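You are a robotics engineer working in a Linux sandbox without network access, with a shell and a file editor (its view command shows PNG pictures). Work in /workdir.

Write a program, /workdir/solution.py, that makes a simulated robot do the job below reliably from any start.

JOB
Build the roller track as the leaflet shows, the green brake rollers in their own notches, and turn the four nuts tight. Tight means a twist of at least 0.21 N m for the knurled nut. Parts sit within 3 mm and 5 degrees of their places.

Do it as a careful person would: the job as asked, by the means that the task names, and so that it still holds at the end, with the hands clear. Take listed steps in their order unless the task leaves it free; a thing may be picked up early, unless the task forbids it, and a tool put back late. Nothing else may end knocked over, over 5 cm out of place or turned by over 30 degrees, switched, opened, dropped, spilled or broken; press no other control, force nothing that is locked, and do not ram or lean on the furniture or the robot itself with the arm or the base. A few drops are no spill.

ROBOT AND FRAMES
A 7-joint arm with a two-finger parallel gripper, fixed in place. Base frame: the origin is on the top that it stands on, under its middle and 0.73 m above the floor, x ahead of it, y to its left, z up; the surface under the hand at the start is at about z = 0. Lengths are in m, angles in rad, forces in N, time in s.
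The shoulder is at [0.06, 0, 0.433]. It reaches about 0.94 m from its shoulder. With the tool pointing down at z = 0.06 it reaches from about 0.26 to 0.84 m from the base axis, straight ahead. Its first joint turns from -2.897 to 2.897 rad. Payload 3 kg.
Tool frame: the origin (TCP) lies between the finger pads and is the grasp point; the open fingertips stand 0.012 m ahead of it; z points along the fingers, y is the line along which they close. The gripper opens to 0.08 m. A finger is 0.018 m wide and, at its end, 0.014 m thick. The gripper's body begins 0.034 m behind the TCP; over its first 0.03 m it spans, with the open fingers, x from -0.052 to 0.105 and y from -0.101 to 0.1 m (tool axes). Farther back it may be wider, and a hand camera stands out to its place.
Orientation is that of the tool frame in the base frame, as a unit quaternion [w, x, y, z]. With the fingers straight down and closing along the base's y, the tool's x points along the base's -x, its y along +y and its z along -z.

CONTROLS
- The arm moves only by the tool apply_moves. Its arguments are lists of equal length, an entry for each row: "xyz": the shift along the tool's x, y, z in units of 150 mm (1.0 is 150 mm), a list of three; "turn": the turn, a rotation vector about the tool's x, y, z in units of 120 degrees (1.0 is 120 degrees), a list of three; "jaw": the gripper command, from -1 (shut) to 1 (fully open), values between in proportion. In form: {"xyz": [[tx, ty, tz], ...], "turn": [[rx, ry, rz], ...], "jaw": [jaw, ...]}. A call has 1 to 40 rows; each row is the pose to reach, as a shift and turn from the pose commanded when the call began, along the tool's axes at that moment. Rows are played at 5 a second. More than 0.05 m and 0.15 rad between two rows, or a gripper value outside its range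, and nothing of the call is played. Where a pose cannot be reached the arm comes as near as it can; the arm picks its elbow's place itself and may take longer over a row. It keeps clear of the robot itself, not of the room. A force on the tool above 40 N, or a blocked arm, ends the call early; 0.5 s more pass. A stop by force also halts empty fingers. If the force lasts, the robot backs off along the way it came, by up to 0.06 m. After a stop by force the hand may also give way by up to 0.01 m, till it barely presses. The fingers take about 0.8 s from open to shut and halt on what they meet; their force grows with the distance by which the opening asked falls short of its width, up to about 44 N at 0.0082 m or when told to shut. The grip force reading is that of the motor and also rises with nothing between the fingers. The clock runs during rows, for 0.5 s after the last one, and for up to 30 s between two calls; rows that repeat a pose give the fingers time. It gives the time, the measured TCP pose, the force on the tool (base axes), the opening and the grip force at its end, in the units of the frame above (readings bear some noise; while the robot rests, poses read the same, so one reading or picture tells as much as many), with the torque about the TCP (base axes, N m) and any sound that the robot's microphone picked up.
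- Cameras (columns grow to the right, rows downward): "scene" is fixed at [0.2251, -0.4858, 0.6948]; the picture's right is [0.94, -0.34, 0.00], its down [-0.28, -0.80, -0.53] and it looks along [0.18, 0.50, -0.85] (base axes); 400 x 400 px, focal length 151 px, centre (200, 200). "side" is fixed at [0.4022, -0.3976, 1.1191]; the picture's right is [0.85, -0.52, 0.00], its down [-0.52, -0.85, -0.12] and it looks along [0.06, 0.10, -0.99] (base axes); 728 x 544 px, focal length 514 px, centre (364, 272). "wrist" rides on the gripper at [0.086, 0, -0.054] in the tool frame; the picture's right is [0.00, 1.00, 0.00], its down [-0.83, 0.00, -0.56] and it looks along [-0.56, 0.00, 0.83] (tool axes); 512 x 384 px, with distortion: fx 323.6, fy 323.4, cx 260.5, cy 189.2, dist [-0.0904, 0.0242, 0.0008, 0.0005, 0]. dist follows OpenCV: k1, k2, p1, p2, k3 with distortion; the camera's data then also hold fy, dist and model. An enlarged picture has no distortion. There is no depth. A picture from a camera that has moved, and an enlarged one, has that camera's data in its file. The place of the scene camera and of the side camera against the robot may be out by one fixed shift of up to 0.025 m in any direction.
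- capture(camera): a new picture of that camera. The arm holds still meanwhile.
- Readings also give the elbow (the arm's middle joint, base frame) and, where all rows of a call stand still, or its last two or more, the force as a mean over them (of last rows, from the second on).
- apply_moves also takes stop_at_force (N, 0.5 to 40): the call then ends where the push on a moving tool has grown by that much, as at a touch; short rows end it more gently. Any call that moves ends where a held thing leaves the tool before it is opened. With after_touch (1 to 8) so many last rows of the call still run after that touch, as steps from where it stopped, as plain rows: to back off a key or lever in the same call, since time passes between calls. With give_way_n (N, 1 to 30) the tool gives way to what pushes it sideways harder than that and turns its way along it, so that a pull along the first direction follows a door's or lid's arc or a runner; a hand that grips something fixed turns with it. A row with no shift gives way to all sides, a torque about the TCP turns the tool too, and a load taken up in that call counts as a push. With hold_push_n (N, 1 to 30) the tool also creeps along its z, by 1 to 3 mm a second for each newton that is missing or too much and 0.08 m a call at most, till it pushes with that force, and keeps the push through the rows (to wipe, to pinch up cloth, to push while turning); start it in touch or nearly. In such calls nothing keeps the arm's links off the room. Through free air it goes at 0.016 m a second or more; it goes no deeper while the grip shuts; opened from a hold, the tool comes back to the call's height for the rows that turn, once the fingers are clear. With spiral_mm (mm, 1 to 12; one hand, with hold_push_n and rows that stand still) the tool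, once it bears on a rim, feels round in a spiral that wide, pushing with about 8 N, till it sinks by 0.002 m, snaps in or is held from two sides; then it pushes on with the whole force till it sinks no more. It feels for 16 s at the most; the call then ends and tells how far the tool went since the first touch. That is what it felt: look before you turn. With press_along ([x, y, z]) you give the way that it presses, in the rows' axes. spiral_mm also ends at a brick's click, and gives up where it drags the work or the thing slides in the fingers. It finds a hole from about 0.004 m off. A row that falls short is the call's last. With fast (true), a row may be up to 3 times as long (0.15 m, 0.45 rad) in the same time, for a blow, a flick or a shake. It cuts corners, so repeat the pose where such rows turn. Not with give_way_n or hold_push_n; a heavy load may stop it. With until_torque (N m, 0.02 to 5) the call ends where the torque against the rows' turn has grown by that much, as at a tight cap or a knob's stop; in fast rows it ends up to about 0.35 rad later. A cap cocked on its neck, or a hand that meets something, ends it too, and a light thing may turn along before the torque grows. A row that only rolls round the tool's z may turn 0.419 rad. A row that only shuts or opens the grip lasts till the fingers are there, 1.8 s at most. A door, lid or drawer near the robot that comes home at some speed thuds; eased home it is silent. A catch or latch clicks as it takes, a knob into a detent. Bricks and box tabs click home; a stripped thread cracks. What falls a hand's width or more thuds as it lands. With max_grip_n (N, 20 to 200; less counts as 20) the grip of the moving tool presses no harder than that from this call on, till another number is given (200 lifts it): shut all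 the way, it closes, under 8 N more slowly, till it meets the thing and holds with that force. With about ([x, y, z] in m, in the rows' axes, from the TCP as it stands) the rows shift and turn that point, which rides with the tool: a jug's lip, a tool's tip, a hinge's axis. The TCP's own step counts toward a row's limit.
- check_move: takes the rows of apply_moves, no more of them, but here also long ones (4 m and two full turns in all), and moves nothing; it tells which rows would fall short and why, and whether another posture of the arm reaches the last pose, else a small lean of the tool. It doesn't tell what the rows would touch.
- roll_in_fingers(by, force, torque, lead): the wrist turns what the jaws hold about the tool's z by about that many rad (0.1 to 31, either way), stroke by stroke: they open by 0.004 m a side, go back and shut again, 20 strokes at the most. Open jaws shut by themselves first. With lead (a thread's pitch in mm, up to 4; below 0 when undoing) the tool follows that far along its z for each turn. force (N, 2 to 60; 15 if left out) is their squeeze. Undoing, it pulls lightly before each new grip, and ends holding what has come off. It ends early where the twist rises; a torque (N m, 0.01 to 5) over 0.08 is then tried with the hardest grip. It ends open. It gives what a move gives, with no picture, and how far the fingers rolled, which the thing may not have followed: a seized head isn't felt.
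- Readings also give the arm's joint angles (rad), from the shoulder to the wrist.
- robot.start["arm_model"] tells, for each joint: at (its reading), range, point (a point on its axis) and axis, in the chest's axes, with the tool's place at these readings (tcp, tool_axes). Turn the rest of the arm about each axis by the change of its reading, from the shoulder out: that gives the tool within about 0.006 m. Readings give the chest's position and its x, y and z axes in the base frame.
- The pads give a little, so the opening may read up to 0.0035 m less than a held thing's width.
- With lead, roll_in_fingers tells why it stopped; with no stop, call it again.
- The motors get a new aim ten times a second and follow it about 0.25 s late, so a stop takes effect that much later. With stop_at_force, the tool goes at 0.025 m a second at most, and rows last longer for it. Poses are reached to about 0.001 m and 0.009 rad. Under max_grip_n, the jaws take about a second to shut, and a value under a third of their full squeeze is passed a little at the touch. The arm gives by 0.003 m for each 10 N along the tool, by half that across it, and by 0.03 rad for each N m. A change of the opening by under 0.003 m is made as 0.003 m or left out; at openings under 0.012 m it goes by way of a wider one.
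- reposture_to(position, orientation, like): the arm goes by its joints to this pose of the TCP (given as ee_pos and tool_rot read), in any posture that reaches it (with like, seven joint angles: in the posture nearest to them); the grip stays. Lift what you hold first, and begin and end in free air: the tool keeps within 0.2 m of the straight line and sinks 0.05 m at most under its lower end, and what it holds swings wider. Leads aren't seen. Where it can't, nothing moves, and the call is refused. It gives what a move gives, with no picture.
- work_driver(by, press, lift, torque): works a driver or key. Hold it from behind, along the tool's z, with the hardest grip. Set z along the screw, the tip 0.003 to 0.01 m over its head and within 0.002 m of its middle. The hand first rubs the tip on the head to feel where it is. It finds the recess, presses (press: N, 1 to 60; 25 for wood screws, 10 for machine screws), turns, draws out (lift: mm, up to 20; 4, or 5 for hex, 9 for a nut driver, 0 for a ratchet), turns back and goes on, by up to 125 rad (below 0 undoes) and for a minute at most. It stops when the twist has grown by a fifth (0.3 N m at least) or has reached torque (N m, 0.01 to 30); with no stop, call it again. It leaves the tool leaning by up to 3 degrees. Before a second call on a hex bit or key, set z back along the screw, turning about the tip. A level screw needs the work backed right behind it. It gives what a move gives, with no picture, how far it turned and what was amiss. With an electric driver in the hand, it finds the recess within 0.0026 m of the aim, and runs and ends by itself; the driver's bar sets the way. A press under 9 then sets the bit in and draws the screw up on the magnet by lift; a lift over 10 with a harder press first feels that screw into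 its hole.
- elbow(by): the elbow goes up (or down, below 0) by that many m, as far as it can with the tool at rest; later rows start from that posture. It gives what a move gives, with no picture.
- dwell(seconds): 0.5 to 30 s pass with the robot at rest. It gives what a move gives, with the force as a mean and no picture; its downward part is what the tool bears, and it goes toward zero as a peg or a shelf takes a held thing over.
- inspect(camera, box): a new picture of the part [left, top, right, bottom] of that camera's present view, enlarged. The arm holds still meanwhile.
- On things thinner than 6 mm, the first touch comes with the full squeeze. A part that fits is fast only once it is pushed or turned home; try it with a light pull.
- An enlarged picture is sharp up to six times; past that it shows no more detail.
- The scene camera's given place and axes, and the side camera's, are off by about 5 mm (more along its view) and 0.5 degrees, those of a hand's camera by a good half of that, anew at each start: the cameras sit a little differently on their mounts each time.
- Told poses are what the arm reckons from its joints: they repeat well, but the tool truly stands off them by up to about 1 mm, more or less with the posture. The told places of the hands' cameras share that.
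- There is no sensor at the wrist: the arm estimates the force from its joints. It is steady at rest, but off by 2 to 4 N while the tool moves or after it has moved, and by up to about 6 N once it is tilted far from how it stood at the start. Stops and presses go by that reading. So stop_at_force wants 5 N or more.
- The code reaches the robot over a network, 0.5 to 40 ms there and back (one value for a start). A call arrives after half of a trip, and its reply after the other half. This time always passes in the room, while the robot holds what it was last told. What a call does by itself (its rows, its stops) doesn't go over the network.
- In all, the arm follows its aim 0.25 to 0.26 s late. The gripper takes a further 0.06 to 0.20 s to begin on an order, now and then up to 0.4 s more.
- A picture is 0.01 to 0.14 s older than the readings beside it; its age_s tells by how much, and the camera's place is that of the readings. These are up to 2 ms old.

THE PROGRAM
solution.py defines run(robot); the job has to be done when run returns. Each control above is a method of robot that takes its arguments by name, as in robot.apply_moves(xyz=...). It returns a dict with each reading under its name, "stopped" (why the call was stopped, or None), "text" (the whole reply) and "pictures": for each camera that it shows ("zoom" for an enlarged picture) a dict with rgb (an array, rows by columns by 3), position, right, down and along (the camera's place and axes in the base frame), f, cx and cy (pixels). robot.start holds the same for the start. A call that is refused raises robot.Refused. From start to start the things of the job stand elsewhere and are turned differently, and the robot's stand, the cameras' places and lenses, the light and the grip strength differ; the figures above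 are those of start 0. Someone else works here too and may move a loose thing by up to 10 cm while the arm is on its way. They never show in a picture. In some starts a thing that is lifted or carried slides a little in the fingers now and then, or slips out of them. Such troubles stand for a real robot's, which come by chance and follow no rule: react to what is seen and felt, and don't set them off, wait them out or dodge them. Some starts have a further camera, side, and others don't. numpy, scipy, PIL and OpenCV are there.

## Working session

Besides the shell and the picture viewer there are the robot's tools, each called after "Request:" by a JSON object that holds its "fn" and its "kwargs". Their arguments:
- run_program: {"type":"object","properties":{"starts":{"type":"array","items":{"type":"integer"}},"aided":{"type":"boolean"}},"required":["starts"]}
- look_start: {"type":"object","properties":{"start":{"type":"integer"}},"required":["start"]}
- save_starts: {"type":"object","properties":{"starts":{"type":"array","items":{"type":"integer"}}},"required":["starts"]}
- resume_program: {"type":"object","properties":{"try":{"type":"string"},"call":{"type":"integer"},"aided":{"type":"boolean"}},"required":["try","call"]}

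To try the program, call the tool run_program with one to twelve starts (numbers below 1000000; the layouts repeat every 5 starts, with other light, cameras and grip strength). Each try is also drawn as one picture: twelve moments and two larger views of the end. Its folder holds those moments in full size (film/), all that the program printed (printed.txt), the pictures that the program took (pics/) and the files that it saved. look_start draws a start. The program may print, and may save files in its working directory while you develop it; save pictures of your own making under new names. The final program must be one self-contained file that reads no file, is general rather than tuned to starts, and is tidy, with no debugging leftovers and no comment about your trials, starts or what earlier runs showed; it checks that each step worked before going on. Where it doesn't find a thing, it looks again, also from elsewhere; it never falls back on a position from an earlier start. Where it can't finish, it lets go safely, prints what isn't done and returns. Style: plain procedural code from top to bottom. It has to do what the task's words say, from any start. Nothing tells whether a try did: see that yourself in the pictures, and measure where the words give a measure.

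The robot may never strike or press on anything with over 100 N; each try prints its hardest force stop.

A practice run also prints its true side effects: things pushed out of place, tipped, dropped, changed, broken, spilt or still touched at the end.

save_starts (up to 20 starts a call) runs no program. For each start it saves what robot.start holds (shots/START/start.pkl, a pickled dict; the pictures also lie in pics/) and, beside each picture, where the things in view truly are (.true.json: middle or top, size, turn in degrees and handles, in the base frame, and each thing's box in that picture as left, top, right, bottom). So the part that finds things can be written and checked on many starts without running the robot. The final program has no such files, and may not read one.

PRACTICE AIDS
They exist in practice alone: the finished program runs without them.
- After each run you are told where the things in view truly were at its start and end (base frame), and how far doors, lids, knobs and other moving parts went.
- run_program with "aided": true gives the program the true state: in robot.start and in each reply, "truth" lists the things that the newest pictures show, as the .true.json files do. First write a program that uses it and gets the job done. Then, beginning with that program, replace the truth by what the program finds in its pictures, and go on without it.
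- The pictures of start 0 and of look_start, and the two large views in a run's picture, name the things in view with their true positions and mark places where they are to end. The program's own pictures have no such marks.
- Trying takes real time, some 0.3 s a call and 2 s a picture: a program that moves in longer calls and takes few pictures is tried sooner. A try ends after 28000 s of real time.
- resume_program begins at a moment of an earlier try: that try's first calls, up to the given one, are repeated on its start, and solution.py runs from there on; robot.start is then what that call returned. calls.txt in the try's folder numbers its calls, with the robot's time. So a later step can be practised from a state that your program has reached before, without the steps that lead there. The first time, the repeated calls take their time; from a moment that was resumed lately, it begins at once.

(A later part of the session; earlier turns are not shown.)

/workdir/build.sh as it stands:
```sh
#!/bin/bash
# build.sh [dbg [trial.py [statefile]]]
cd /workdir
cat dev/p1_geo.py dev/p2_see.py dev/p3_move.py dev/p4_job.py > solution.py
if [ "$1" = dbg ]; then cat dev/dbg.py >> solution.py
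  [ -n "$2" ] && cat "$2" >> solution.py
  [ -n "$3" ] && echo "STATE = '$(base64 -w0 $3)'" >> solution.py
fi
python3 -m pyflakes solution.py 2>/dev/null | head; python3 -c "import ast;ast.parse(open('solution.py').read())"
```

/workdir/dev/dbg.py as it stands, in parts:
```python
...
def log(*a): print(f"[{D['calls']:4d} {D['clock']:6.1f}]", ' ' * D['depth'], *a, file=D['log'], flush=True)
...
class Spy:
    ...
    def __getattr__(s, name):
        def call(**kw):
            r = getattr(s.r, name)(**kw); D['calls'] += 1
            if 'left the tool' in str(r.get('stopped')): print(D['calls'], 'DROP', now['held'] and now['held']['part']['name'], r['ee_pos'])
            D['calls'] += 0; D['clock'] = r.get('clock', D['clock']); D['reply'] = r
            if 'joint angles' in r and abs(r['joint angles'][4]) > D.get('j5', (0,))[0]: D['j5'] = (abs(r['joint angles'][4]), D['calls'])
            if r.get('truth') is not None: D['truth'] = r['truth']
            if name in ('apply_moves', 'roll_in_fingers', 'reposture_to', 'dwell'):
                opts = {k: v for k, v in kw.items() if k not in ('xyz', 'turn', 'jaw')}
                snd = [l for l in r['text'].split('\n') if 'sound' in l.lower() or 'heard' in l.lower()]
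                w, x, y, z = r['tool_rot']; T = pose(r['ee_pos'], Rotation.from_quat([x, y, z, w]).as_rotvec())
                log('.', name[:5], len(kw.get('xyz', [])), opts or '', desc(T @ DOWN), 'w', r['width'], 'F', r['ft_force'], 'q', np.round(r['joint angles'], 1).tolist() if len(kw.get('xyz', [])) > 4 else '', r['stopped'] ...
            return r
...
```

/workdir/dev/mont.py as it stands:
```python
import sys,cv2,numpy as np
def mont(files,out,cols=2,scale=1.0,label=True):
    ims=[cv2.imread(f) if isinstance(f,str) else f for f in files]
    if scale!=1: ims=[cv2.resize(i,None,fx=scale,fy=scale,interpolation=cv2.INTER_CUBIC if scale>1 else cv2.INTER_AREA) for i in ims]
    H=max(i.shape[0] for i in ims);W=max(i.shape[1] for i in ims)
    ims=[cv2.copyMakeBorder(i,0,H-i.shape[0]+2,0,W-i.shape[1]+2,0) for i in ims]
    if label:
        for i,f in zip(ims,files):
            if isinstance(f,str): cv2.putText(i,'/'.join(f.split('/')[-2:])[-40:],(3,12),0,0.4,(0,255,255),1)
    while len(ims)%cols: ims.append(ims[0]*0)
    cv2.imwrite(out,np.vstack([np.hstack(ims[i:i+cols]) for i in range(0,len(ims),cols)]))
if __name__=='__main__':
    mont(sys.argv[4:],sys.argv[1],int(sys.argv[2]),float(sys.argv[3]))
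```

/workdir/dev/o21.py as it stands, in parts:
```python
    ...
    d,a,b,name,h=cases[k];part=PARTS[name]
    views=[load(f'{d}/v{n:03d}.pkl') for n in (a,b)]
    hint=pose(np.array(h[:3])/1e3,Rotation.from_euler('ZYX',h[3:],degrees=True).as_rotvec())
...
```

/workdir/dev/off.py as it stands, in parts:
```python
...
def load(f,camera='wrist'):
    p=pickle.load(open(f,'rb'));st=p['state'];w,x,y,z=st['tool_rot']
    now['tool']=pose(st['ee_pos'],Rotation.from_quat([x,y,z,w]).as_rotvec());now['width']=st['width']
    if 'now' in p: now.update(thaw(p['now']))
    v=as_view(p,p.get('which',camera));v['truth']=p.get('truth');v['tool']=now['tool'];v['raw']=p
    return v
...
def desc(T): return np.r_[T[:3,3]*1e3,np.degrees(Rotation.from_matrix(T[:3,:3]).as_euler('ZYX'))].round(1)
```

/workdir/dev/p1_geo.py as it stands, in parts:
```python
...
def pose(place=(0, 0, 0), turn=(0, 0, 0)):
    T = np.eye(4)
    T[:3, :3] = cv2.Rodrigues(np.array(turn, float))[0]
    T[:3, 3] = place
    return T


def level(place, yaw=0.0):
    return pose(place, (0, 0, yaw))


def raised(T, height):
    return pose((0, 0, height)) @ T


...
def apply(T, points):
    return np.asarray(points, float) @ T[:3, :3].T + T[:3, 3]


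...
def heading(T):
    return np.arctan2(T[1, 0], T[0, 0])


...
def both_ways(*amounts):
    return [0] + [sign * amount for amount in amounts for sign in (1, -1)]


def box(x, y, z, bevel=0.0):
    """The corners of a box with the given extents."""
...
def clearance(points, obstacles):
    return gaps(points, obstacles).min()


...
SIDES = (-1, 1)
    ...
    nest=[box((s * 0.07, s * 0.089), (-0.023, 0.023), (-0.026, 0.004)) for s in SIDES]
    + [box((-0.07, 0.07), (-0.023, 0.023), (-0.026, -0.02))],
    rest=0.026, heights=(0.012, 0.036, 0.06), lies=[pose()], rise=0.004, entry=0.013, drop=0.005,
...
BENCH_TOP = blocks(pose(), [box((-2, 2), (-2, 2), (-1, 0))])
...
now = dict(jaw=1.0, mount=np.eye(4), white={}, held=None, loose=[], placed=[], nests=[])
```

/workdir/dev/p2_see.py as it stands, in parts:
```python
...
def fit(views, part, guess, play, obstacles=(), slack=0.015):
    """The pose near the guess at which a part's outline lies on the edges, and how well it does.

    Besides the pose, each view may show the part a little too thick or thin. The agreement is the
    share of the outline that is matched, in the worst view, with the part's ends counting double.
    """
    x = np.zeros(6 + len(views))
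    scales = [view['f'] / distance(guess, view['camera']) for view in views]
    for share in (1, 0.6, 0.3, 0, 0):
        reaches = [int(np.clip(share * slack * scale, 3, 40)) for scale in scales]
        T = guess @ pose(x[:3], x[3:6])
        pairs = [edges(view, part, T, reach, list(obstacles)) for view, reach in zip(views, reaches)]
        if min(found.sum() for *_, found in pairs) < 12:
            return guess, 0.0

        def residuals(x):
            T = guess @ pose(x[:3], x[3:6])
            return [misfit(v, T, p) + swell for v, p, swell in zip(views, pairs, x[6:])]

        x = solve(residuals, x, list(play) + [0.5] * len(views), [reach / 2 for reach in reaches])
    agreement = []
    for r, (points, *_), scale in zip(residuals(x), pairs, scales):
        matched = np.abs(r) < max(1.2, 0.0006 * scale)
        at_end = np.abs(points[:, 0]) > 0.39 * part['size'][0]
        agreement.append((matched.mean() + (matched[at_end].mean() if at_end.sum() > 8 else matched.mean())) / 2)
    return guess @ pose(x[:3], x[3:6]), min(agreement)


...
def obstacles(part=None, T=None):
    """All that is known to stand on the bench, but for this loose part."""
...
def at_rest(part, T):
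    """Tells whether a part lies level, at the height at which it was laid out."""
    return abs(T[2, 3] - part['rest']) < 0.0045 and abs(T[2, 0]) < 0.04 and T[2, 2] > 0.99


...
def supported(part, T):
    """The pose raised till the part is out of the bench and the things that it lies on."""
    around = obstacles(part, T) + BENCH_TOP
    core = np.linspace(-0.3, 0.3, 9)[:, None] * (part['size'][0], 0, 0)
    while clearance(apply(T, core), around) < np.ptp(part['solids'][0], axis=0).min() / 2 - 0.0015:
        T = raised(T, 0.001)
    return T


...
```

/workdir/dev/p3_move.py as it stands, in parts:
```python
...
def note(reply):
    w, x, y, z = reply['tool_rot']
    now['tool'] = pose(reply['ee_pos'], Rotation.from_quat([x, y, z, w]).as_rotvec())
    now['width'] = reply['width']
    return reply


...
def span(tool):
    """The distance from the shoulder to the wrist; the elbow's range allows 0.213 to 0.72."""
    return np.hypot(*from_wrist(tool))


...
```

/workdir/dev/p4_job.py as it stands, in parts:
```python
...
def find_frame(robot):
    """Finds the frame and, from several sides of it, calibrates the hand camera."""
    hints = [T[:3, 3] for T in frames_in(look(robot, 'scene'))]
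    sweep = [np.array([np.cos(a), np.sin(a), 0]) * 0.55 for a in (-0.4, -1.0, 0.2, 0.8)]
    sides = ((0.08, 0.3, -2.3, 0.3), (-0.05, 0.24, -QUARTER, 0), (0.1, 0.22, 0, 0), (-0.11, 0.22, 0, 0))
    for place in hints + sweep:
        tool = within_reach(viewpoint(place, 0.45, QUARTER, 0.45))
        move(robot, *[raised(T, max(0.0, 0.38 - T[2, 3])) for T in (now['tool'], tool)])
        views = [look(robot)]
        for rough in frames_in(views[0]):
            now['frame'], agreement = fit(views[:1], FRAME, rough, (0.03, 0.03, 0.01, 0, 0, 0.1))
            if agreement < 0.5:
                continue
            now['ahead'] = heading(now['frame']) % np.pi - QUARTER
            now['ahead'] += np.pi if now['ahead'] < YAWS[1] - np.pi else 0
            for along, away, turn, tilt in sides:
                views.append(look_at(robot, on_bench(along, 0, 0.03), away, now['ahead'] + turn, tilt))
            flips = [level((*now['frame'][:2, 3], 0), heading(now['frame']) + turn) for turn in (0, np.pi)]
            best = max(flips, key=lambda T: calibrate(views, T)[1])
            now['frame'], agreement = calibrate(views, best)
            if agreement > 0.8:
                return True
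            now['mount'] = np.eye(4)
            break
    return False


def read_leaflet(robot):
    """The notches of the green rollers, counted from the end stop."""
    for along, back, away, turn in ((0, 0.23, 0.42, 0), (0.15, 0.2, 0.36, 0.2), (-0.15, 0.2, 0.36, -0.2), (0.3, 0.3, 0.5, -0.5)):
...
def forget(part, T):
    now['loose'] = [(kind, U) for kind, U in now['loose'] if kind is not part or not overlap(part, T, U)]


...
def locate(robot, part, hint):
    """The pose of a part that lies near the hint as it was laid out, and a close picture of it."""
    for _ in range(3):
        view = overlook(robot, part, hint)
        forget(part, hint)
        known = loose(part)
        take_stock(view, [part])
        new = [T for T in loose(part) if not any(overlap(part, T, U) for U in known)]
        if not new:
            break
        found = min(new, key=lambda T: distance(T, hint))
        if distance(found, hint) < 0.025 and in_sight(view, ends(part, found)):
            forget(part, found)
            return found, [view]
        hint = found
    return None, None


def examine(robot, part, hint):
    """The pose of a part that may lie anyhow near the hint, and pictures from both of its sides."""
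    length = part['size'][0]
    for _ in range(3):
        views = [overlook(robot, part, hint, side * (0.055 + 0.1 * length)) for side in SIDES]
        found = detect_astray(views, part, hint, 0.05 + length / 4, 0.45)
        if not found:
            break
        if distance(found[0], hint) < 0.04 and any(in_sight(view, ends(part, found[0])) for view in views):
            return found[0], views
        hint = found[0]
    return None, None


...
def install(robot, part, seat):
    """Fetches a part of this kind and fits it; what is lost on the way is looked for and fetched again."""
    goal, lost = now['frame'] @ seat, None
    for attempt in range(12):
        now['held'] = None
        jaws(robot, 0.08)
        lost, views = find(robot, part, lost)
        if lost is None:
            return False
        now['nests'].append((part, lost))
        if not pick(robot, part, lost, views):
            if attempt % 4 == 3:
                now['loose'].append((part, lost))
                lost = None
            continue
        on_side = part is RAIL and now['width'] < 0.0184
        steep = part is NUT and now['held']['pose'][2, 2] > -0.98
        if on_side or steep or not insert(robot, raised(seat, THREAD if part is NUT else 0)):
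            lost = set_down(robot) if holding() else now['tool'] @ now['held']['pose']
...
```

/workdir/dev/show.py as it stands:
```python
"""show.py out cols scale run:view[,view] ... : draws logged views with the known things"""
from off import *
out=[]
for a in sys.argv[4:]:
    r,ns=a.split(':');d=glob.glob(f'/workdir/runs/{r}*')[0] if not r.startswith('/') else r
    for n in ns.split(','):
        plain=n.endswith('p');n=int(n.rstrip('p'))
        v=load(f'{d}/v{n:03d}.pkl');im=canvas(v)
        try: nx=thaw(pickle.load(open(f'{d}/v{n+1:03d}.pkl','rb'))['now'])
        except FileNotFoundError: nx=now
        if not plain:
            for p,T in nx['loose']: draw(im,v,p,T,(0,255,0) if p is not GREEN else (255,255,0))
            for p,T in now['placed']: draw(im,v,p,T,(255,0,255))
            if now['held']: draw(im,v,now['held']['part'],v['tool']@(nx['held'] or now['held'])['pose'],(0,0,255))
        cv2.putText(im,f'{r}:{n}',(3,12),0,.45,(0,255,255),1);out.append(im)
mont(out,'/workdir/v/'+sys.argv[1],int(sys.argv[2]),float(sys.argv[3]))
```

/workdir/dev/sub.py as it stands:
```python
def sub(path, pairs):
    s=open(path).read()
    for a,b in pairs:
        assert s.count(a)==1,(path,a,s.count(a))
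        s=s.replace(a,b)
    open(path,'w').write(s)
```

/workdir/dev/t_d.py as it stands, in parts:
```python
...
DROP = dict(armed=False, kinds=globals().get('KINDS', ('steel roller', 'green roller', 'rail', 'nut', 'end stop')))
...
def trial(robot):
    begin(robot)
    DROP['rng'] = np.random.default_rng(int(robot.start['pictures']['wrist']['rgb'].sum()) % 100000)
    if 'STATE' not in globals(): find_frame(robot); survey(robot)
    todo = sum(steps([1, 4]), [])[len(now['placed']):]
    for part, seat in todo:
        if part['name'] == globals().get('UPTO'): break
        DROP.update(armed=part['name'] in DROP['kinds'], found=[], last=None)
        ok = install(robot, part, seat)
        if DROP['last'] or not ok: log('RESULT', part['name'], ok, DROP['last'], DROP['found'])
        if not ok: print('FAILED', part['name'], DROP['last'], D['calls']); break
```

```bash
cd /workdir/dev; python3 - <<'EOF'
from sub import sub
sub('p1_geo.py',[("[box((-0.07, 0.07), (-0.023, 0.023), (-0.026, -0.02))]","[box((-0.07, 0.07), (-0.019, 0.019), (-0.026, -0.02))]")])
sub('p2_see.py',[
('''    """The pose raised till the part is out of the bench and the things that it lies on."""
    around = obstacles(part, T) + BENCH_TOP
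    core = np.linspace(-0.3, 0.3, 9)[:, None] * (part['size'][0], 0, 0)
    while clearance(apply(T, core), around) < np.ptp(part['solids'][0], axis=0).min() / 2 - 0.0015:
        T = raised(T, 0.001)
    return T
''','''    """The pose shifted up and aside till the part is out of the bench and the things that it lies on."""
    around = obstacles(part, T) + BENCH_TOP
    core = np.linspace(-0.3, 0.3, 9)[:, None] * (part['size'][0], 0, 0)
    nudges = [pose(apply(level((0, 0, 0), heading(T)), (0, aside, 0.0007))) for aside in both_ways(0.001)]
    for _ in range(20):
        if clearance(apply(T, core), around) < np.ptp(part['solids'][0], axis=0).min() / 2 - 0.0015:
            T = max((nudge @ T for nudge in nudges), key=lambda U: clearance(apply(U, core), around))
    return T
'''),
("share of the outline that is matched, in the worst view, with the part's ends counting double.","share of the outline that is matched, with the part's ends counting double."),
("    return guess @ pose(x[:3], x[3:6]), min(agreement)","    return guess @ pose(x[:3], x[3:6]), np.mean(agreement)"),
('''        if min(found.sum() for *_, found in pairs) < 12:
''','''        if np.median([found.sum() for *_, found in pairs]) < 12:
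'''),
('''        agreement.append((matched.mean() + (matched[at_end].mean() if at_end.sum() > 8 else matched.mean())) / 2)
''','''        shares = [matched[some].mean() for some, least in ((at_end, 8), (at_end | ~at_end, 0)) if some.sum() > least]
        agreement.append(np.mean(shares or 0))
'''),
])
sub('p4_job.py',[
('''    """The pose of a part that may lie anyhow near the hint, and pictures from both of its sides."""''','''    """The pose of a part that may lie anyhow near the hint, and pictures of it from above and from both sides."""'''),
("for side in SIDES]\n        found = detect_astray","for side in (-1, 0, 1)]\n        found = detect_astray"),
])
s=open('o21.py').read()
s=s.replace("for n in (a,b)]","for n in (a-1,a,b)]")
open('o21.py','w').write(s)
EOF
python3 o21.py
```

```text
0 038_start1 14 steel [0.736, -0.208, 0.026] 0.0  | [-24.3   4.1  -7.3] [89.7  0.8] 0.53 10.7s
1 038_start1 17 steel [0.736, -0.208, 0.026] 0.0  | [-29.6   8.7 -13.8] [91.1  0.5] 0.59 13.4s
3 038_start1 23 steel [0.706, -0.2, 0.013] 1.0  | [ 0.  -0.8 -0.6] [91.2  0.3] 0.64 14.1s
4 038_start1 26 steel [0.706, -0.2, 0.013] 1.0  | [ 5.9 -3.4  4.9] [89.7  0.4] 0.58 12.4s
13 038_start2 14 steel [0.706, -0.199, 0.013] 1.0  | [ 0.7 -2.1  0.3] [90.7  1.4] 0.61 30.1s
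14 038_start2 17 steel [0.706, -0.199, 0.013] 1.0  | [-0.7 -1.  -0.3] [91.1  0.6] 0.57 17.6s
15 038_start2 20 steel [0.738, -0.208, 0.026] 0.0  | [-31.2   7.1 -12.9] [90.5  1.8] 0.65 15.0s
17 038_start2 26 steel [0.738, -0.208, 0.026] 0.0  | [-30.6   7.8 -12.5] [90.7  1.7] 0.61 11.9s
18 038_start2 28 guide [0.726, -0.342, 0.009] -2.0  12.1s
24 038_start2 44 guide [0.726, -0.342, 0.009] -2.0  13.6s
33 038_start3 14 steel [0.628, -0.207, 0.049] 1.0  | [-0.1  0.2  0.2] [90.6 -0.3] 0.73 19.2s
34 038_start3 22 steel [0.632, -0.205, 0.035] -140.0  | [-0.8  0.2  0.1] [ 95.6 -11.8] 0.75 20.7s
35 038_start3 30 steel [0.336, -0.204, 0.05] 0.0  | [ 0.1 -1.8  1.3] [89.1  1.5] 0.53 16.3s
36 038_start3 33 steel [0.336, -0.204, 0.05] 0.0  | [1.7 2.  1.7] [88.6 -2.1] 0.49 13.4s
39 038_start3 47 green [0.782, -0.209, 0.026] 180.0  | [0.2 0.2 0.4] [90.  -0.3] 0.85 9.5s
40 038_start3 55 steel [0.212, -0.227, 0.03] -164.0  | [1.6 0.1 2.2] [91.9 11. ] 0.77 11.9s
41 038_start3 63 steel [0.13, -0.228, 0.032] 28.0  | [-0.8 -0.4  0.5] [90.1 12.4] 0.82 9.5s
42 038_start3 71 green [0.875, -0.207, 0.026] 0.0  | [ 0.8  0.9 -0.9] [90.4 -1.1] 0.88 7.1s
43 038_start3 79 steel [0.243, -0.208, 0.013] -180.0  | [ 0.7 -0.4 -0.2] [90.9  1.5] 0.63 20.1s
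44 038_start4 14 steel [0.782, -0.208, 0.026] 0.0  | [ 0.4 -1.2  0.1] [90.  -0.1] 0.86 16.2s
45 038_start4 22 steel [0.521, -0.206, 0.043] 2.0  | [ 0.1 -0.9 -0.1] [87.   4.5] 0.76 11.9s
46 038_start4 30 steel [0.336, -0.207, 0.051] 0.0  | [2.1 2.1 0.6] [88.2 -1.8] 0.59 20.8s
47 038_start4 33 steel [0.336, -0.207, 0.051] 0.0  | [1.2 1.9 0. ] [88.4 -1.4] 0.57 15.8s
```

```bash
cd /workdir; python3 - <<'EOF'
s=open('dev/t_d.py').read()
s=s.replace("log('RESULT', part['name'], ok, DROP['last'], DROP['found'])","log('RESULT', part['name'], ok, DROP['last'], len(DROP['found']), DROP['found'][:3])")
open('dev/t_d.py','w').write(s)
EOF
(echo "UPTO='end stop'"; cat dev/t_d.py) > dev/t_x.py; ./build.sh dbg dev/t_x.py
```

```text
(no output)
```

Request:
{"fn": "run_program", "kwargs": {"starts": [1,2,3,4], "aided": true}}

```text
start 1: the program ran to its end; ended at 596 s after 415 calls; force stops 0; side effects: none; picture: runs/039_start1/film.png
truly, at the start (base frame, m): steel roller middle [0.213, -0.208, 0.026], turned 0.0 degrees; steel roller middle [0.783, -0.208, 0.026], turned 0.0 degrees; steel roller middle [0.121, -0.208, 0.026], turned 0.0 degrees; green brake roller middle [0.829, -0.208, 0.026], turned 0.0 degrees; steel roller middle [0.737, -0.208, 0.026], turned 0.0 degrees; steel roller middle [0.075, -0.208, 0.026], turned 0.0 degrees; green brake roller middle [0.875, -0.208, 0.026], turned 0.0 degrees; steel roller middle [0.167, -0.208, 0.026], turned 0.0 degrees; end stop middle [-0.045, -0.25, 0.038], turned 0.0 degrees; guide rail middle [0.377, -0.415, 0.009], turned 1.0 degrees; guide rail middle [0.644, -0.357, 0.009], turned 5.0 degrees; knurled nut middle [0.155, -0.348, 0.009], turned -115.0 degrees; knurled nut middle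 [0.067, -0.37, 0.009], turned -63.0 degrees; knurled nut middle [0.021, -0.286, 0.009], turned -83.0 degrees; knurled nut middle [-0.002, -0.151, 0.009], turned -66.0 degrees; track leaflet middle [0.419, 0.027, 0.133], turned -5.0 degrees
truly, at the end (base frame, m): steel roller middle [0.483, -0.205, 0.037], turned 0.0 degrees; steel roller middle [0.525, -0.205, 0.036], turned 0.0 degrees; steel roller middle [0.357, -0.205, 0.036], turned 0.0 degrees; green brake roller middle [0.567, -0.207, 0.036], turned 180.0 degrees; steel roller middle [0.609, -0.205, 0.036], turned 0.0 degrees; steel roller middle [0.315, -0.204, 0.036], turned 0.0 degrees; green brake roller middle [0.441, -0.205, 0.036], turned 180.0 degrees; steel roller middle [0.399, -0.206, 0.037], turned 0.0 degrees; end stop middle [-0.045, -0.25, 0.038], turned 0.0 degrees; guide rail middle [0.377, -0.415, 0.009], turned 1.0 degrees; guide rail middle [0.644, -0.357, 0.009], turned 5.0 degrees; knurled nut middle [0.155, -0.348, 0.009], turned -115.0 degrees; knurled nut middle [0.067, -0.37, 0.009], turned -63.0 degrees; knurled nut middle [0.021, -0.286, 0.009], turned -83.0 degrees; knurled nut middle [-0.002, -0.151, 0.009], turned -66.0 degrees; track leaflet middle [0.419, 0.027, 0.133], turned -5.0 degrees
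clock 595.6 calls 415 views 82 real 823 j5 (0.698, 12)

start 2: the program ran to its end; ended at 608 s after 417 calls; force stops 1, the hardest at 48 N; side effects: none; picture: runs/039_start2/film.png
truly, at the start (base frame, m): steel roller middle [0.213, -0.208, 0.026], turned 0.0 degrees; steel roller middle [0.783, -0.208, 0.026], turned 0.0 degrees; steel roller middle [0.121, -0.208, 0.026], turned 0.0 degrees; green brake roller middle [0.829, -0.208, 0.026], turned 0.0 degrees; steel roller middle [0.737, -0.208, 0.026], turned 0.0 degrees; steel roller middle [0.075, -0.208, 0.026], turned 0.0 degrees; green brake roller middle [0.875, -0.208, 0.026], turned 0.0 degrees; steel roller middle [0.167, -0.208, 0.026], turned 0.0 degrees; end stop middle [-0.045, -0.25, 0.038], turned 0.0 degrees; guide rail middle [0.256, -0.392, 0.009], turned 13.0 degrees; guide rail middle [0.726, -0.342, 0.009], turned -2.0 degrees; knurled nut middle [0.018, -0.32, 0.009], turned -85.0 degrees; knurled nut middle [0.015, -0.374, 0.009], turned -110.0 degrees; knurled nut middle [0.015, -0.255, 0.009], turned -73.0 degrees; knurled nut middle [0.011, -0.156, 0.009], turned -111.0 degrees; track leaflet middle [0.572, 0.057, 0.133], turned -5.0 degrees
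truly, at the end (base frame, m): steel roller middle [0.483, -0.205, 0.037], turned 0.0 degrees; steel roller middle [0.526, -0.205, 0.036], turned 0.0 degrees; steel roller middle [0.357, -0.205, 0.037], turned 180.0 degrees; green brake roller middle [0.568, -0.205, 0.036], turned 0.0 degrees; steel roller middle [0.61, -0.205, 0.036], turned 0.0 degrees; steel roller middle [0.315, -0.204, 0.036], turned 0.0 degrees; green brake roller middle [0.442, -0.204, 0.036], turned 0.0 degrees; steel roller middle [0.4, -0.204, 0.036], turned 180.0 degrees; end stop middle [-0.045, -0.25, 0.038], turned 0.0 degrees; guide rail middle [0.256, -0.392, 0.009], turned 13.0 degrees; guide rail middle [0.726, -0.342, 0.009], turned -2.0 degrees; knurled nut middle [0.018, -0.32, 0.009], turned -85.0 degrees; knurled nut middle [0.015, -0.374, 0.009], turned -110.0 degrees; knurled nut middle [0.015, -0.255, 0.009], turned -73.0 degrees; knurled nut middle [0.011, -0.156, 0.009], turned -111.0 degrees; track leaflet middle [0.572, 0.057, 0.133], turned -5.0 degrees
clock 607.8 calls 417 views 86 real 830 j5 (2.04, 308)

start 3: the program ran to its end; ended at 457 s after 332 calls; force stops 0; side effects: none; picture: runs/039_start3/film.png
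truly, at the start (base frame, m): steel roller middle [0.213, -0.208, 0.026], turned 0.0 degrees; steel roller middle [0.783, -0.208, 0.026], turned 0.0 degrees; steel roller middle [0.121, -0.208, 0.026], turned 0.0 degrees; green brake roller middle [0.829, -0.208, 0.026], turned 0.0 degrees; steel roller middle [0.737, -0.208, 0.026], turned 0.0 degrees; steel roller middle [0.075, -0.208, 0.026], turned 0.0 degrees; green brake roller middle [0.875, -0.208, 0.026], turned 0.0 degrees; steel roller middle [0.167, -0.208, 0.026], turned 0.0 degrees; end stop middle [-0.045, -0.25, 0.038], turned 0.0 degrees; guide rail middle [0.254, -0.381, 0.009], turned 9.0 degrees; guide rail middle [0.689, -0.389, 0.009], turned 13.0 degrees; knurled nut middle [0.02, -0.406, 0.009], turned -85.0 degrees; knurled nut middle [-0.005, -0.29, 0.009], turned -92.0 degrees; knurled nut middle [0.023, -0.207, 0.009], turned -111.0 degrees; knurled nut middle [0.009, -0.142, 0.009], turned -52.0 degrees; track leaflet middle [0.399, 0.074, 0.133], turned 8.0 degrees
truly, at the end (base frame, m): steel roller middle [0.483, -0.204, 0.036], turned 0.0 degrees; steel roller middle [0.526, -0.205, 0.036], turned 0.0 degrees; steel roller middle [0.121, -0.208, 0.026], turned 0.0 degrees; green brake roller middle [0.568, -0.205, 0.036], turned 180.0 degrees; steel roller middle [0.61, -0.206, 0.036], turned 0.0 degrees; steel roller middle [0.075, -0.208, 0.026], turned 0.0 degrees; green brake roller middle [0.706, -0.191, 0.013], turned 2.0 degrees; steel roller middle [0.167, -0.208, 0.026], turned 0.0 degrees; end stop middle [-0.045, -0.25, 0.038], turned 0.0 degrees; guide rail middle [0.254, -0.381, 0.009], turned 9.0 degrees; guide rail middle [0.689, -0.389, 0.009], turned 13.0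 degrees; knurled nut middle [0.02, -0.406, 0.009], turned -85.0 degrees; knurled nut middle [-0.005, -0.29, 0.009], turned -92.0 degrees; knurled nut middle [0.023, -0.207, 0.009], turned -111.0 degrees; knurled nut middle [0.009, -0.142, 0.009], turned -52.0 degrees; track leaflet middle [0.399, 0.074, 0.133], turned 8.0 degrees
FAILED green roller (269, [701, -205, 112]) 332
clock 456.8 calls 332 views 79 real 664 j5 (0.705, 307)

start 4: the program ran to its end; ended at 572 s after 404 calls; force stops 0; side effects: none; picture: runs/039_start4/film.png
truly, at the start (base frame, m): steel roller middle [0.213, -0.208, 0.026], turned 0.0 degrees; steel roller middle [0.783, -0.208, 0.026], turned 0.0 degrees; steel roller middle [0.121, -0.208, 0.026], turned 0.0 degrees; green brake roller middle [0.829, -0.208, 0.026], turned 0.0 degrees; steel roller middle [0.737, -0.208, 0.026], turned 0.0 degrees; steel roller middle [0.075, -0.208, 0.026], turned 0.0 degrees; green brake roller middle [0.875, -0.208, 0.026], turned 0.0 degrees; steel roller middle [0.167, -0.208, 0.026], turned 0.0 degrees; end stop middle [-0.045, -0.25, 0.038], turned 0.0 degrees; guide rail middle [0.321, -0.403, 0.009], turned 2.0 degrees; guide rail middle [0.726, -0.335, 0.009], turned 4.0 degrees; knurled nut middle [0.011, -0.324, 0.009], turned -121.0 degrees; knurled nut middle [0.101, -0.341, 0.009], turned -99.0 degrees; knurled nut middle [0.024, -0.266, 0.009], turned -79.0 degrees; knurled nut middle [0.008, -0.17, 0.009], turned -89.0 degrees; track leaflet middle [0.53, 0.041, 0.133], turned -9.0 degrees
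truly, at the end (base frame, m): steel roller middle [0.483, -0.205, 0.036], turned 180.0 degrees; steel roller middle [0.526, -0.206, 0.036], turned 180.0 degrees; steel roller middle [0.357, -0.205, 0.037], turned 0.0 degrees; green brake roller middle [0.567, -0.204, 0.036], turned 0.0 degrees; steel roller middle [0.61, -0.203, 0.036], turned 0.0 degrees; steel roller middle [0.315, -0.205, 0.037], turned 180.0 degrees; green brake roller middle [0.442, -0.205, 0.036], turned 0.0 degrees; steel roller middle [0.4, -0.205, 0.036], turned 0.0 degrees; end stop middle [-0.045, -0.25, 0.038], turned 0.0 degrees; guide rail middle [0.321, -0.403, 0.009], turned 2.0 degrees; guide rail middle [0.726, -0.335, 0.009], turned 4.0 degrees; knurled nut middle [0.011, -0.324, 0.009], turned -121.0 degrees; knurled nut middle [0.101, -0.341, 0.009], turned -99.0 degrees; knurled nut middle [0.024, -0.266, 0.009], turned -79.0 degrees; knurled nut middle [0.008, -0.17, 0.009], turned -89.0 degrees; track leaflet middle [0.53, 0.041, 0.133], turned -9.0 degrees
clock 572.2 calls 404 views 82 real 778 j5 (2.046, 296)
```

```bash
cd /workdir; grep -h RESULT runs/039_*/log.txt | cut -c1-200 | sed 's/, /,/g'
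```

```text
[  59  115.7]  RESULT steel roller True (31,[705,-206,112]) 1 [([721,-207,34],0,0,[0,0,0])]
[ 107  177.0]  RESULT green roller True (76,[826,-207,86]) 1 [([830,-208,26],180,135,[0,1,0])]
[ 147  253.9]  RESULT steel roller True (121,[718,-208,112]) 1 [([737,-207,26],0,45,[0,1,0])]
[ 185  322.7]  RESULT steel roller True (160,[383,-206,112]) 1 [([388,-205,49],0,45,[-1,1,0])]
[ 297  379.9]  RESULT green roller True (268,[799,-206,112]) 1 [([829,-209,26],180,158,[0,1,-1])]
[ 335  455.2]  RESULT steel roller True (309,[366,-205,112]) 1 [([357,-205,36],0,90,[0,0,0])]
[ 375  524.7]  RESULT steel roller True (347,[292,-205,112]) 1 [([279,-205,49],-1,0,[0,1,0])]
[ 415  595.6]  RESULT steel roller True (389,[247,-206,112]) 1 [([212,-207,26],0,76,[-1,1,0])]
[  58  115.1]  RESULT steel roller True (31,[607,-205,112]) 1 [([632,-205,35],-30,67,[0,1,-1])]
[ 100  181.0]  RESULT green roller True (74,[827,-210,86]) 1 [([839,-207,30],180,112,[-1,2,-2])]
[ 140  246.7]  RESULT steel roller True (112,[781,-208,86]) 1 [([785,-206,30],0,23,[0,2,-2])]
[ 192  341.6]  RESULT steel roller True (153,[382,-206,112]) 1 [([371,-206,49],0,0,[1,1,0])]
[ 298  398.1]  RESULT green roller True (259,[805,-210,112]) 1 [([844,-209,31],11,6,[0,1,-2])]
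[ 339  471.7]  RESULT steel roller True (312,[398,-205,112]) 1 [([399,-206,36],180,113,[0,0,-1])]
[ 377  544.6]  RESULT steel roller True (351,[259,-206,112]) 1 [([213,-209,26],180,180,[0,0,-1])]
[ 417  607.8]  RESULT steel roller True (389,[116,-245,112]) 1 [([123,-236,31],-4,14,[2,0,-2])]
[  58  119.2]  RESULT steel roller True (33,[736,-206,112]) 1 [([737,-208,26],0,0,[0,0,0])]
[ 105  176.7]  RESULT green roller True (77,[728,-206,112]) 1 [([725,-208,29],-174,125,[0,0,-1])]
[ 144  251.2]  RESULT steel roller True (118,[653,-206,112]) 1 [([708,-206,13],-180,90,[1,0,-6])]
[ 184  321.8]  RESULT steel roller True (157,[382,-205,112]) 1 [([391,-204,43],11,45,[1,0,2])]
[ 332  456.8]  RESULT green roller False (269,[701,-205,112]) 1 [None]
[  58  111.8]  RESULT steel roller True (32,[608,-205,112]) 1 [([608,-205,36],0,67,[0,0,1])]
[ 103  166.8]  RESULT green roller True (76,[566,-205,112]) 1 [([567,-205,36],0,45,[0,1,-1])]
[ 142  242.2]  RESULT steel roller True (116,[749,-209,112]) 1 [([706,-206,13],-180,140,[0,0,0])]
[ 180  310.4]  RESULT steel roller True (154,[215,-208,86]) 1 [([213,-207,26],180,157,[0,1,-1])]
[ 287  369.2]  RESULT green roller True (247,[830,-209,112]) 1 [([855,-208,34],2,22,[1,1,0])]
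[ 326  436.4]  RESULT steel roller True (299,[333,-206,112]) 1 [([302,-204,49],1,90,[0,1,0])]
[ 364  504.6]  RESULT steel roller True (339,[199,-216,112]) 1 [([181,-217,30],9,46,[0,1,0])]
[ 404  572.2]  RESULT steel roller True (377,[212,-208,112]) 1 [([216,-219,29],-163,117,[0,0,0])]
```

```bash
cd /workdir; grep -n "force on the tool\|blocked" runs/039_start2/log.txt | grep -v "'stop_at_force': 9" | cut -c1-250 | head; ./lg 039_start3 269 332 160 | grep -v "^\[[ 0-9.]*\] \. " | grep "view [0-9]\|<- detect\|examine (" | head -24; grep -h "green" runs/039_start3/log.txt | grep stock | tail -2 | cut -c1-250
```

```text
354:[ 257  356.0]    . apply 2  [872.0, -211.4, 32.8, 89.7, -0.4, -26.2] w 0.0254 F [3.2, 0.5, -2.0] q  stopped in row 2: the force on the tool passed its limit at 48 N (the readings are from after the stop); the commanded pose is now the measured on
[ 272 344.9] view 49 wrist
[ 272 344.9] <- detect_astray ([703.6,-202.2,31.2,91.7,4.2,-0.0],[592.1,-229.4,68.4,106.7,5.4,0.1])
[ 272 344.9] examine (,green roller,[703.6,-202.2,31.2,91.7,4.2,-0.0])
[ 274 349.0] view 50 wrist
[ 276 350.5] view 51 wrist
[ 278 352.1] view 52 wrist
[ 278 352.1] <- detect_astray ()
[ 278 352.1] <- examine (None,None)
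[ 278 352.1] examine (,green roller,[592.1,-229.4,68.4,106.7,5.4,0.1])
[ 280 358.7] view 53 wrist
[ 282 360.3] view 54 wrist
[ 284 361.9] view 55 wrist
[ 284 361.9] <- detect_astray ()
[ 284 361.9] <- examine (None,None)
[ 286 370.3] view 56 wrist
[ 286 370.3] <- detect_astray ([680.6,-207.8,48.3,92.5,-0.5,-0.0],[681.3,-206.5,25.3,94.9,-8.5,0.1])
[ 286 370.3] examine (,green roller,[681.3,-206.5,25.3,94.9,-8.5,0.1])
[ 288 376.0] view 57 wrist
[ 290 377.5] view 58 wrist
[ 292 379.1] view 59 wrist
[ 292 379.1] <- detect_astray ()
[ 292 379.1] <- examine (None,None)
[ 292 379.1] examine (,green roller,[680.6,-207.8,48.3,92.5,-0.5,-0.0])
[ 294 387.3] view 60 wrist
[  60  121.9]    stock (view20, (green roller)) green [875, -208, 26, 90]; green [829, -208, 27, 90]
[ 186  325.1]    stock (view47, (green roller)) green [875, -207, 26, 90]
```

```bash
cd /workdir; ./lg 039_start2 192 262 150 | grep -v "truth held\|^\[[ 0-9.]*\] view" | tail -22; cd dev; python3 show.py a.png 3 0.8 039_start3:50p,51p,52p
```

```text
[ 194 345.1] <- locate ([876.0,-208.9,26.8,89.6,-0.2,0.0],(view51))
[ 194 345.1] pick (,green roller,[876.0,-208.9,26.8,89.6,-0.2,0.0],(view51))
[ 250 345.1] handiest [874.2,-208.9,30.4,89.6,-0.2,-26.4] 0.033
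[ 251 349.9] . apply 7 [859.0,-210.0,63.0,89.3,-0.2,-26.6] w 0.0799 F [1.4,1.3,-1.0] q [2.4,-1.6,-2.3,0.9,-1.1,0.6,-1.5] 
[ 252 349.9] fit ((view52),green roller,[876.0,-208.9,26.0,89.6,0.0,0.0]) -> ([875.8,-209.6,26.0,89.5,0.0,0.0],0.7186)
[ 253 351.2] . apply 1 [858.9,-209.8,62.0,89.3,-0.2,-26.6] w 0.0331 F [1.7,1.6,-0.9]
[ 254 351.9] . apply 1 [861.0,-209.8,56.9,89.8,0.2,-26.4] w 0.0331 F [0.8,1.9,-0.3]
[ 255 354.2] . apply 8 s9 [870.6,-210.8,30.5,89.5,-0.5,-25.7] w 0.0331 F [1.3,-0.2,-1.2] q [2.6,-1.7,-2.3,0.5,-0.9,0.6,-1.7] stopped in row 8: TOUCH
[ 256 355.1] . apply 1 [872.1,-211.2,31.8,89.5,-0.4,-26.1] w 0.0254 F [6.4,1.1,1.8]
[ 257 356.0] . apply 2 [872.0,-211.4,32.8,89.7,-0.4,-26.2] w 0.0254 F [3.2,0.5,-2.0] q stopped in row 2: the force on the tool passed its limit at 48 
[ 257 356.0] <- pick True
[ 257 356.0] insert (,[-33.8,0.0,36.0,90.0,0.0,0.0])
[ 258 357.7] . apply 6 [772.0,-209.5,112.3,89.6,0.0,-20.5] w 0.0353 F [2.8,2.0,0.3] q [2.2,-1.2,-2.4,1.5,-1.1,0.5,-1.3] 
[ 259 359.2] . apply 3 [772.2,-209.5,112.2,89.6,-0.3,-19.9] w 0.0 F [2.4,2.8,-0.1]
[ 259 359.2] TESTDROP 4 [805.6,-210.7,112.0,-90.3,0.4,-157.9]
[ 259 359.2] <- insert False
[ 260 360.8] . apply 1 [772.2,-209.4,112.1,89.7,-0.3,-20.0] w 0.0799 F [2.3,2.7,-0.1]
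[ 260 360.8] search (,green roller,[774.5,-207.9,105.8,89.5,-0.0,-19.9])
[ 261 362.9] . apply 8 [772.8,-325.6,280.5,89.4,-0.1,-0.2] w 0.0799 F [1.5,1.4,-1.3] q [2.3,-1.1,-2.3,0.9,-0.8,1.3,-1.7] 
[ 262 362.9] detect_astray ((view53),green roller,[774.5,-207.9,36.0,0.0,0.0,0.0],1.5,0.35)
[ 262 362.9] <- detect_astray ([847.5,-222.0,32.1,108.2,-16.8,0.4])
[ 262 362.9] examine (,green roller,[847.5,-222.0,32.1,108.2,-16.8,0.4])
```

View /workdir/v/a.png

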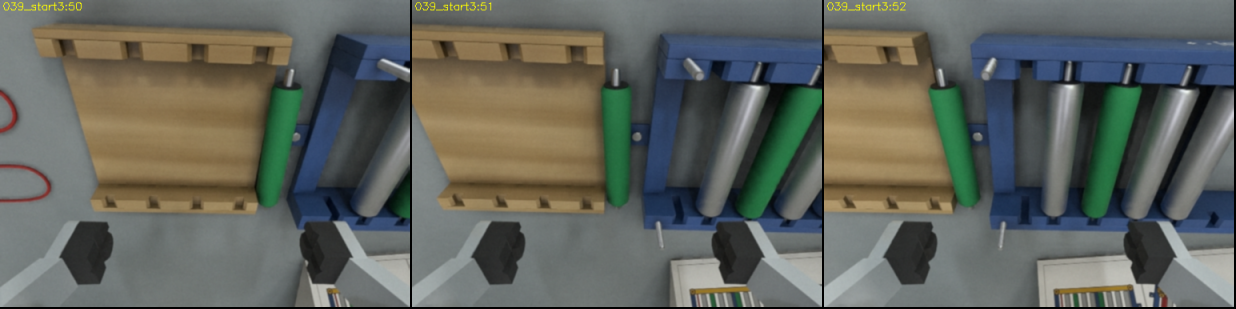

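```bash
cd /workdir; for d in runs/033_* runs/039_*; do grep -h "apply 8 {'stop_at_force': 9} \[8[67]\|apply 9 {'stop_at_force': 9} \[8[67]" $d/log.txt | sed 's/, /,/g; s/{.*}//; s/stopped in row/ST/' | cut -c22-150| head -1; done; grep -h "passed its limit" runs/033_*/log.txt | sed 's/, /,/g' | cut -c1-170; cd dev; python3 - <<'EOF'
from off import *
load('/workdir/runs/039_start3/v051.pkl')
for k,T in now['nests']: print(k['name'],desc(T),at_rest(k,T))
EOF
```

```text
ply 8  [872.8,-208.2,30.7,90.1,-0.1,-26.4] w 0.0377 F [-1.1,-1.2,2.1] q [-0.4,1.6,0.4,0.6,-0.4,0.5,-1.8] ST 8: the force on the t
ply 8  [872.3,-207.3,30.7,90.0,-0.0,-26.5] w 0.0374 F [-1.7,-0.5,2.6] q [-0.4,1.6,0.2,0.6,-0.1,0.5,-1.9]  
ply 8  [872.0,-207.6,30.6,90.2,-0.1,-26.5] w 0.0378 F [-1.0,-0.3,-1.1] q [-0.4,1.6,0.4,0.6,-0.4,0.5,-1.8] ST 8: the force on the 
ply 8  [873.7,-208.9,30.3,90.2,0.1,-26.3] w 0.0377 F [-1.3,-0.3,3.1] q [-0.4,1.6,0.4,0.6,-0.3,0.5,-1.8] ST 8: the force on the to
ply 8  [873.3,-207.9,30.4,89.8,0.2,-26.1] w 0.0334 F [-0.6,-0.8,-0.5] q [-0.3,1.6,0.2,0.6,-0.1,0.5,-1.9] ST 8: the force on the t
ply 8  [872.1,-207.6,30.2,89.9,0.1,-26.2] w 0.033 F [-1.1,-0.7,1.8] q [-0.4,1.6,0.3,0.6,-0.3,0.5,-1.8]  
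ply 8  [872.6,-206.1,29.8,90.2,0.1,-26.2] w 0.0331 F [-2.0,-1.1,-1.7] q [-0.5,1.7,0.7,0.6,-0.8,0.6,-1.7]  
ply 8  [873.5,-207.0,29.6,89.6,-0.1,-26.3] w 0.0304 F [-1.1,0.3,1.0] q [-0.3,1.6,0.1,0.6,0.1,0.5,-2.0]  
ply 8  [870.6,-210.8,30.5,89.5,-0.5,-25.7] w 0.0331 F [1.3,-0.2,-1.2] q [2.6,-1.7,-2.3,0.5,-0.9,0.6,-1.7] ST 8: the force on the 
ply 8  [873.0,-206.2,29.4,90.3,0.2,-26.5] w 0.0296 F [-1.8,-1.6,2.7] q [-0.3,1.6,0.0,0.6,0.2,0.5,-2.0]  
ply 8  [871.8,-209.3,29.1,90.3,-0.0,-26.2] w 0.0326 F [-0.2,0.0,2.3] q [2.6,-1.7,-2.4,0.5,-0.9,0.6,-1.7] ST 8: the force on the t
[ 448  711.2]    . apply 13  [451.9,-142.9,110.6,2.1,-10.7,0.5] w 0.0181 F [1.1,4.1,-1.4] q [-0.6,0.5,0.1,2.7,-0.6,-0.2,-0.0] stopped in row 4: the force on the tool pass
[ 450  713.2]    . apply 12  [469.3,-168.2,108.4,3.3,-9.7,0.8] w 0.0207 F [-0.4,4.2,-1.5] q [-0.7,0.5,0.2,2.6,-0.6,-0.1,-0.1] stopped in row 4: the force on the tool pass
[ 212  312.8]    . apply 1  [483.9,-206.9,63.3,90.3,-11.0,-0.0] w 0.0252 F [-2.1,1.4,5.5] q  stopped in row 1: the force on the tool passed its limit at 40 N (the reading
[ 217  316.8]    . apply 25 {'stop_at_force': 9} [483.3,-204.9,57.3,90.1,-11.4,-0.6] w 0.0253 F [-0.9,2.1,1.2] q [-0.6,0.7,0.2,2.3,0.3,0.3,-2.4] stopped in row 4: the for
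[ 283  455.5]    . apply 1  [483.4,-206.1,61.5,90.3,-10.5,-0.2] w 0.0253 F [-2.0,2.2,4.2] q  stopped in row 1: the force on the tool passed its limit at 40 N (the reading
[ 303  418.0]    . apply 40 {'stop_at_force': 9} [425.2,-123.1,66.1,0.1,0.0,-0.2] w 0.0195 F [-1.3,0.0,1.8] q [-0.3,0.5,-0.0,2.6,-0.0,-0.1,-0.3] stopped in row 38: the fo
steel roller [ 736.5 -207.4   23.8   89.8   -0.3    0. ] True
steel roller [ 736.6 -208.2   26.1   89.9   -0.4    0. ] True
green roller [ 828.8 -207.9   26.6   90.    -0.6   -0. ] True
green roller [ 725.1 -208.2   29.6   98.8   -2.1    0. ] True
steel roller [ 782.5 -208.3   25.5   90.1   -0.4   -0. ] True
steel roller [ 707.2 -206.3   18.5   90.1    0.4    0. ] False
steel roller [ 212.9 -208.3   26.9   90.1   -0.5   -0. ] True
steel roller [ 390.  -204.4   40.6   94.7   -8.2   -0.2] False
green roller [ 875.2 -206.8   25.5   90.    -0.     0. ] True
```

```bash
cd /workdir/dev; python3 - <<'EOF'
from sub import sub
sub('p4_job.py',[("        now['nests'].append((part, lost))\n",""),
("""            forget(part, found)
            return found, [view]
""","""            forget(part, found)
            now['nests'].append((part, found))
            return found, [view]
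"""),
("""        return False
    if at_rest(part, expected):
""","""        return False
    if span(goal) > 0.68:
        note(robot.elbow(by=0.1))
    if at_rest(part, expected):
""")])
sub('dbg.py',[("if name in ('apply_moves', 'roll_in_fingers', 'reposture_to', 'dwell'):","if name in ('apply_moves', 'roll_in_fingers', 'reposture_to', 'dwell', 'elbow'):"),("if len(kw.get('xyz', [])) > 4 else ''","if len(kw.get('xyz', [])) > 4 or name == 'elbow' else ''")])
EOF
cd ..; ls runs/039_start2/*.state; (echo "UPTO='none'; KINDS=('rail','end stop','nut')"; cat dev/t_d.py) > dev/t_x.py; ./build.sh dbg dev/t_x.py runs/039_start2/s0192.state
```

```text
runs/039_start2/s0019.state
runs/039_start2/s0058.state
runs/039_start2/s0100.state
runs/039_start2/s0140.state
runs/039_start2/s0192.state
runs/039_start2/s0298.state
runs/039_start2/s0339.state
runs/039_start2/s0377.state
```

Request:
{"fn": "resume_program", "kwargs": {"try": "039_start2", "call": 192, "aided": true}}

```text
start 2: the program ran to its end; ended at 342 s after 0 calls; force stops 0; side effects: none; picture: runs/040_start2/film.png
truly, at the start (base frame, m): steel roller middle [0.213, -0.208, 0.026], turned 0.0 degrees; steel roller middle [0.783, -0.208, 0.026], turned 0.0 degrees; steel roller middle [0.121, -0.208, 0.026], turned 0.0 degrees; green brake roller middle [0.829, -0.208, 0.026], turned 0.0 degrees; steel roller middle [0.737, -0.208, 0.026], turned 0.0 degrees; steel roller middle [0.075, -0.208, 0.026], turned 0.0 degrees; green brake roller middle [0.875, -0.208, 0.026], turned 0.0 degrees; steel roller middle [0.167, -0.208, 0.026], turned 0.0 degrees; end stop middle [-0.045, -0.25, 0.038], turned 0.0 degrees; guide rail middle [0.256, -0.392, 0.009], turned 13.0 degrees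; guide rail middle [0.726, -0.342, 0.009], turned -2.0 degrees; knurled nut middle [0.018, -0.32, 0.009], turned -85.0 degrees; knurled nut middle [0.015, -0.374, 0.009], turned -110.0 degrees; knurled nut middle [0.015, -0.255, 0.009], turned -73.0 degrees; knurled nut middle [0.011, -0.156, 0.009], turned -111.0 degrees; track leaflet middle [0.572, 0.057, 0.133], turned -5.0 degrees
truly, at the end (base frame, m): steel roller middle [0.483, -0.204, 0.036], turned 0.0 degrees; steel roller middle [0.526, -0.205, 0.036], turned 0.0 degrees; steel roller middle [0.121, -0.208, 0.026], turned 0.0 degrees; green brake roller middle [0.568, -0.205, 0.036], turned 0.0 degrees; steel roller middle [0.61, -0.205, 0.036], turned 0.0 degrees; steel roller middle [0.075, -0.208, 0.026], turned 0.0 degrees; green brake roller middle [0.875, -0.208, 0.026], turned 0.0 degrees; steel roller middle [0.167, -0.208, 0.026], turned 0.0 degrees; end stop middle [-0.045, -0.25, 0.038], turned 0.0 degrees; guide rail middle [0.256, -0.392, 0.009], turned 13.0 degrees; guide rail middle [0.726, -0.342, 0.009], turned -2.0 degrees; knurled nut middle [0.018, -0.32, 0.009], turned -85.0 degrees; knurled nut middle [0.015, -0.374, 0.009], turned -110.0 degrees; knurled nut middle [0.015, -0.255, 0.009], turned -73.0 degrees; knurled nut middle [0.011, -0.156, 0.009], turned -111.0 degrees; track leaflet middle [0.572, 0.057, 0.133], turned -5.0 degrees
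KeyError: 'wrist'
clock 0 calls 0 views 0 real 233 j5 None
```

```bash
cd /workdir; grep -h "RESULT\|elbow\|passed its" runs/040_*/log.txt | cut -c1-200 | sed 's/, /,/g'
```

```text
(no output)
```

```bash
cd /workdir; sed -i "s/int(robot.start\['pictures'\]\['wrist'\]\['rgb'\].sum()) % 100000/int(time.time() * 1000) % 100000/" dev/t_d.py; (echo "UPTO='none'; KINDS=('rail','end stop','nut')"; cat dev/t_d.py) > dev/t_x.py; ./build.sh dbg dev/t_x.py runs/039_start2/s0192.state
```

```text
(no output)
```

Request:
{"fn": "resume_program", "kwargs": {"try": "039_start2", "call": 192, "aided": true}}

```text
start 2: the program ran to its end; ended at 877 s after 242 calls; force stops 0; side effects: none; picture: runs/041_start2/film.png
truly, at the start (base frame, m): steel roller middle [0.213, -0.208, 0.026], turned 0.0 degrees; steel roller middle [0.783, -0.208, 0.026], turned 0.0 degrees; steel roller middle [0.121, -0.208, 0.026], turned 0.0 degrees; green brake roller middle [0.829, -0.208, 0.026], turned 0.0 degrees; steel roller middle [0.737, -0.208, 0.026], turned 0.0 degrees; steel roller middle [0.075, -0.208, 0.026], turned 0.0 degrees; green brake roller middle [0.875, -0.208, 0.026], turned 0.0 degrees; steel roller middle [0.167, -0.208, 0.026], turned 0.0 degrees; end stop middle [-0.045, -0.25, 0.038], turned 0.0 degrees; guide rail middle [0.256, -0.392, 0.009], turned 13.0 degrees; guide rail middle [0.726, -0.342, 0.009], turned -2.0 degrees; knurled nut middle [0.018, -0.32, 0.009], turned -85.0 degrees; knurled nut middle [0.015, -0.374, 0.009], turned -110.0 degrees; knurled nut middle [0.015, -0.255, 0.009], turned -73.0 degrees; knurled nut middle [0.011, -0.156, 0.009], turned -111.0 degrees; track leaflet middle [0.572, 0.057, 0.133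], turned -5.0 degrees
truly, at the end (base frame, m): steel roller middle [0.484, -0.204, 0.036], turned 0.0 degrees; steel roller middle [0.526, -0.205, 0.036], turned 0.0 degrees; steel roller middle [0.358, -0.206, 0.036], turned 0.0 degrees; green brake roller middle [0.568, -0.205, 0.036], turned 0.0 degrees; steel roller middle [0.61, -0.205, 0.036], turned 0.0 degrees; steel roller middle [0.315, -0.204, 0.036], turned 0.0 degrees; green brake roller middle [0.441, -0.204, 0.036], turned 0.0 degrees; steel roller middle [0.399, -0.205, 0.036], turned 0.0 degrees; end stop middle [0.242, -0.277, 0.026], turned 15.0 degrees; guide rail middle [0.256, -0.392, 0.009], turned 13.0 degrees; guide rail middle [0.726, -0.342, 0.009], turned -2.0 degrees; knurled nut middle [0.018, -0.32, 0.009], turned -85.0 degrees; knurled nut middle [0.015, -0.374, 0.009], turned -110.0 degrees; knurled nut middle [0.015, -0.255, 0.009], turned -73.0 degrees; knurled nut middle [0.011, -0.156, 0.009], turned -111.0 degrees
FAILED end stop (149, [296, -227, 154]) 242
clock 876.8 calls 242 views 64 real 884 j5 (2.033, 83)
```

```bash
cd /workdir; grep -h "RESULT\|elbow\|passed its" runs/041_*/log.txt | cut -c1-200 | sed 's/, /,/g'
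```

```text
[  60  351.4]    . elbow 0 {'by': 0.1} [859.3,-207.8,62.1,89.9,-0.6,-26.8] w 0.0799 F [0.4,1.9,-0.2] q [2.7,-1.4,-2.8,1.0,-0.3,0.4,-1.8]  
[ 242  876.8]  RESULT end stop False (149,[296,-227,154]) 11 [([242,-277,26],15,46,[0,0,0]),([242,-277,26],15,46,[0,0,-1]),([242,-277,26],15,46,[1,0,0])]
```

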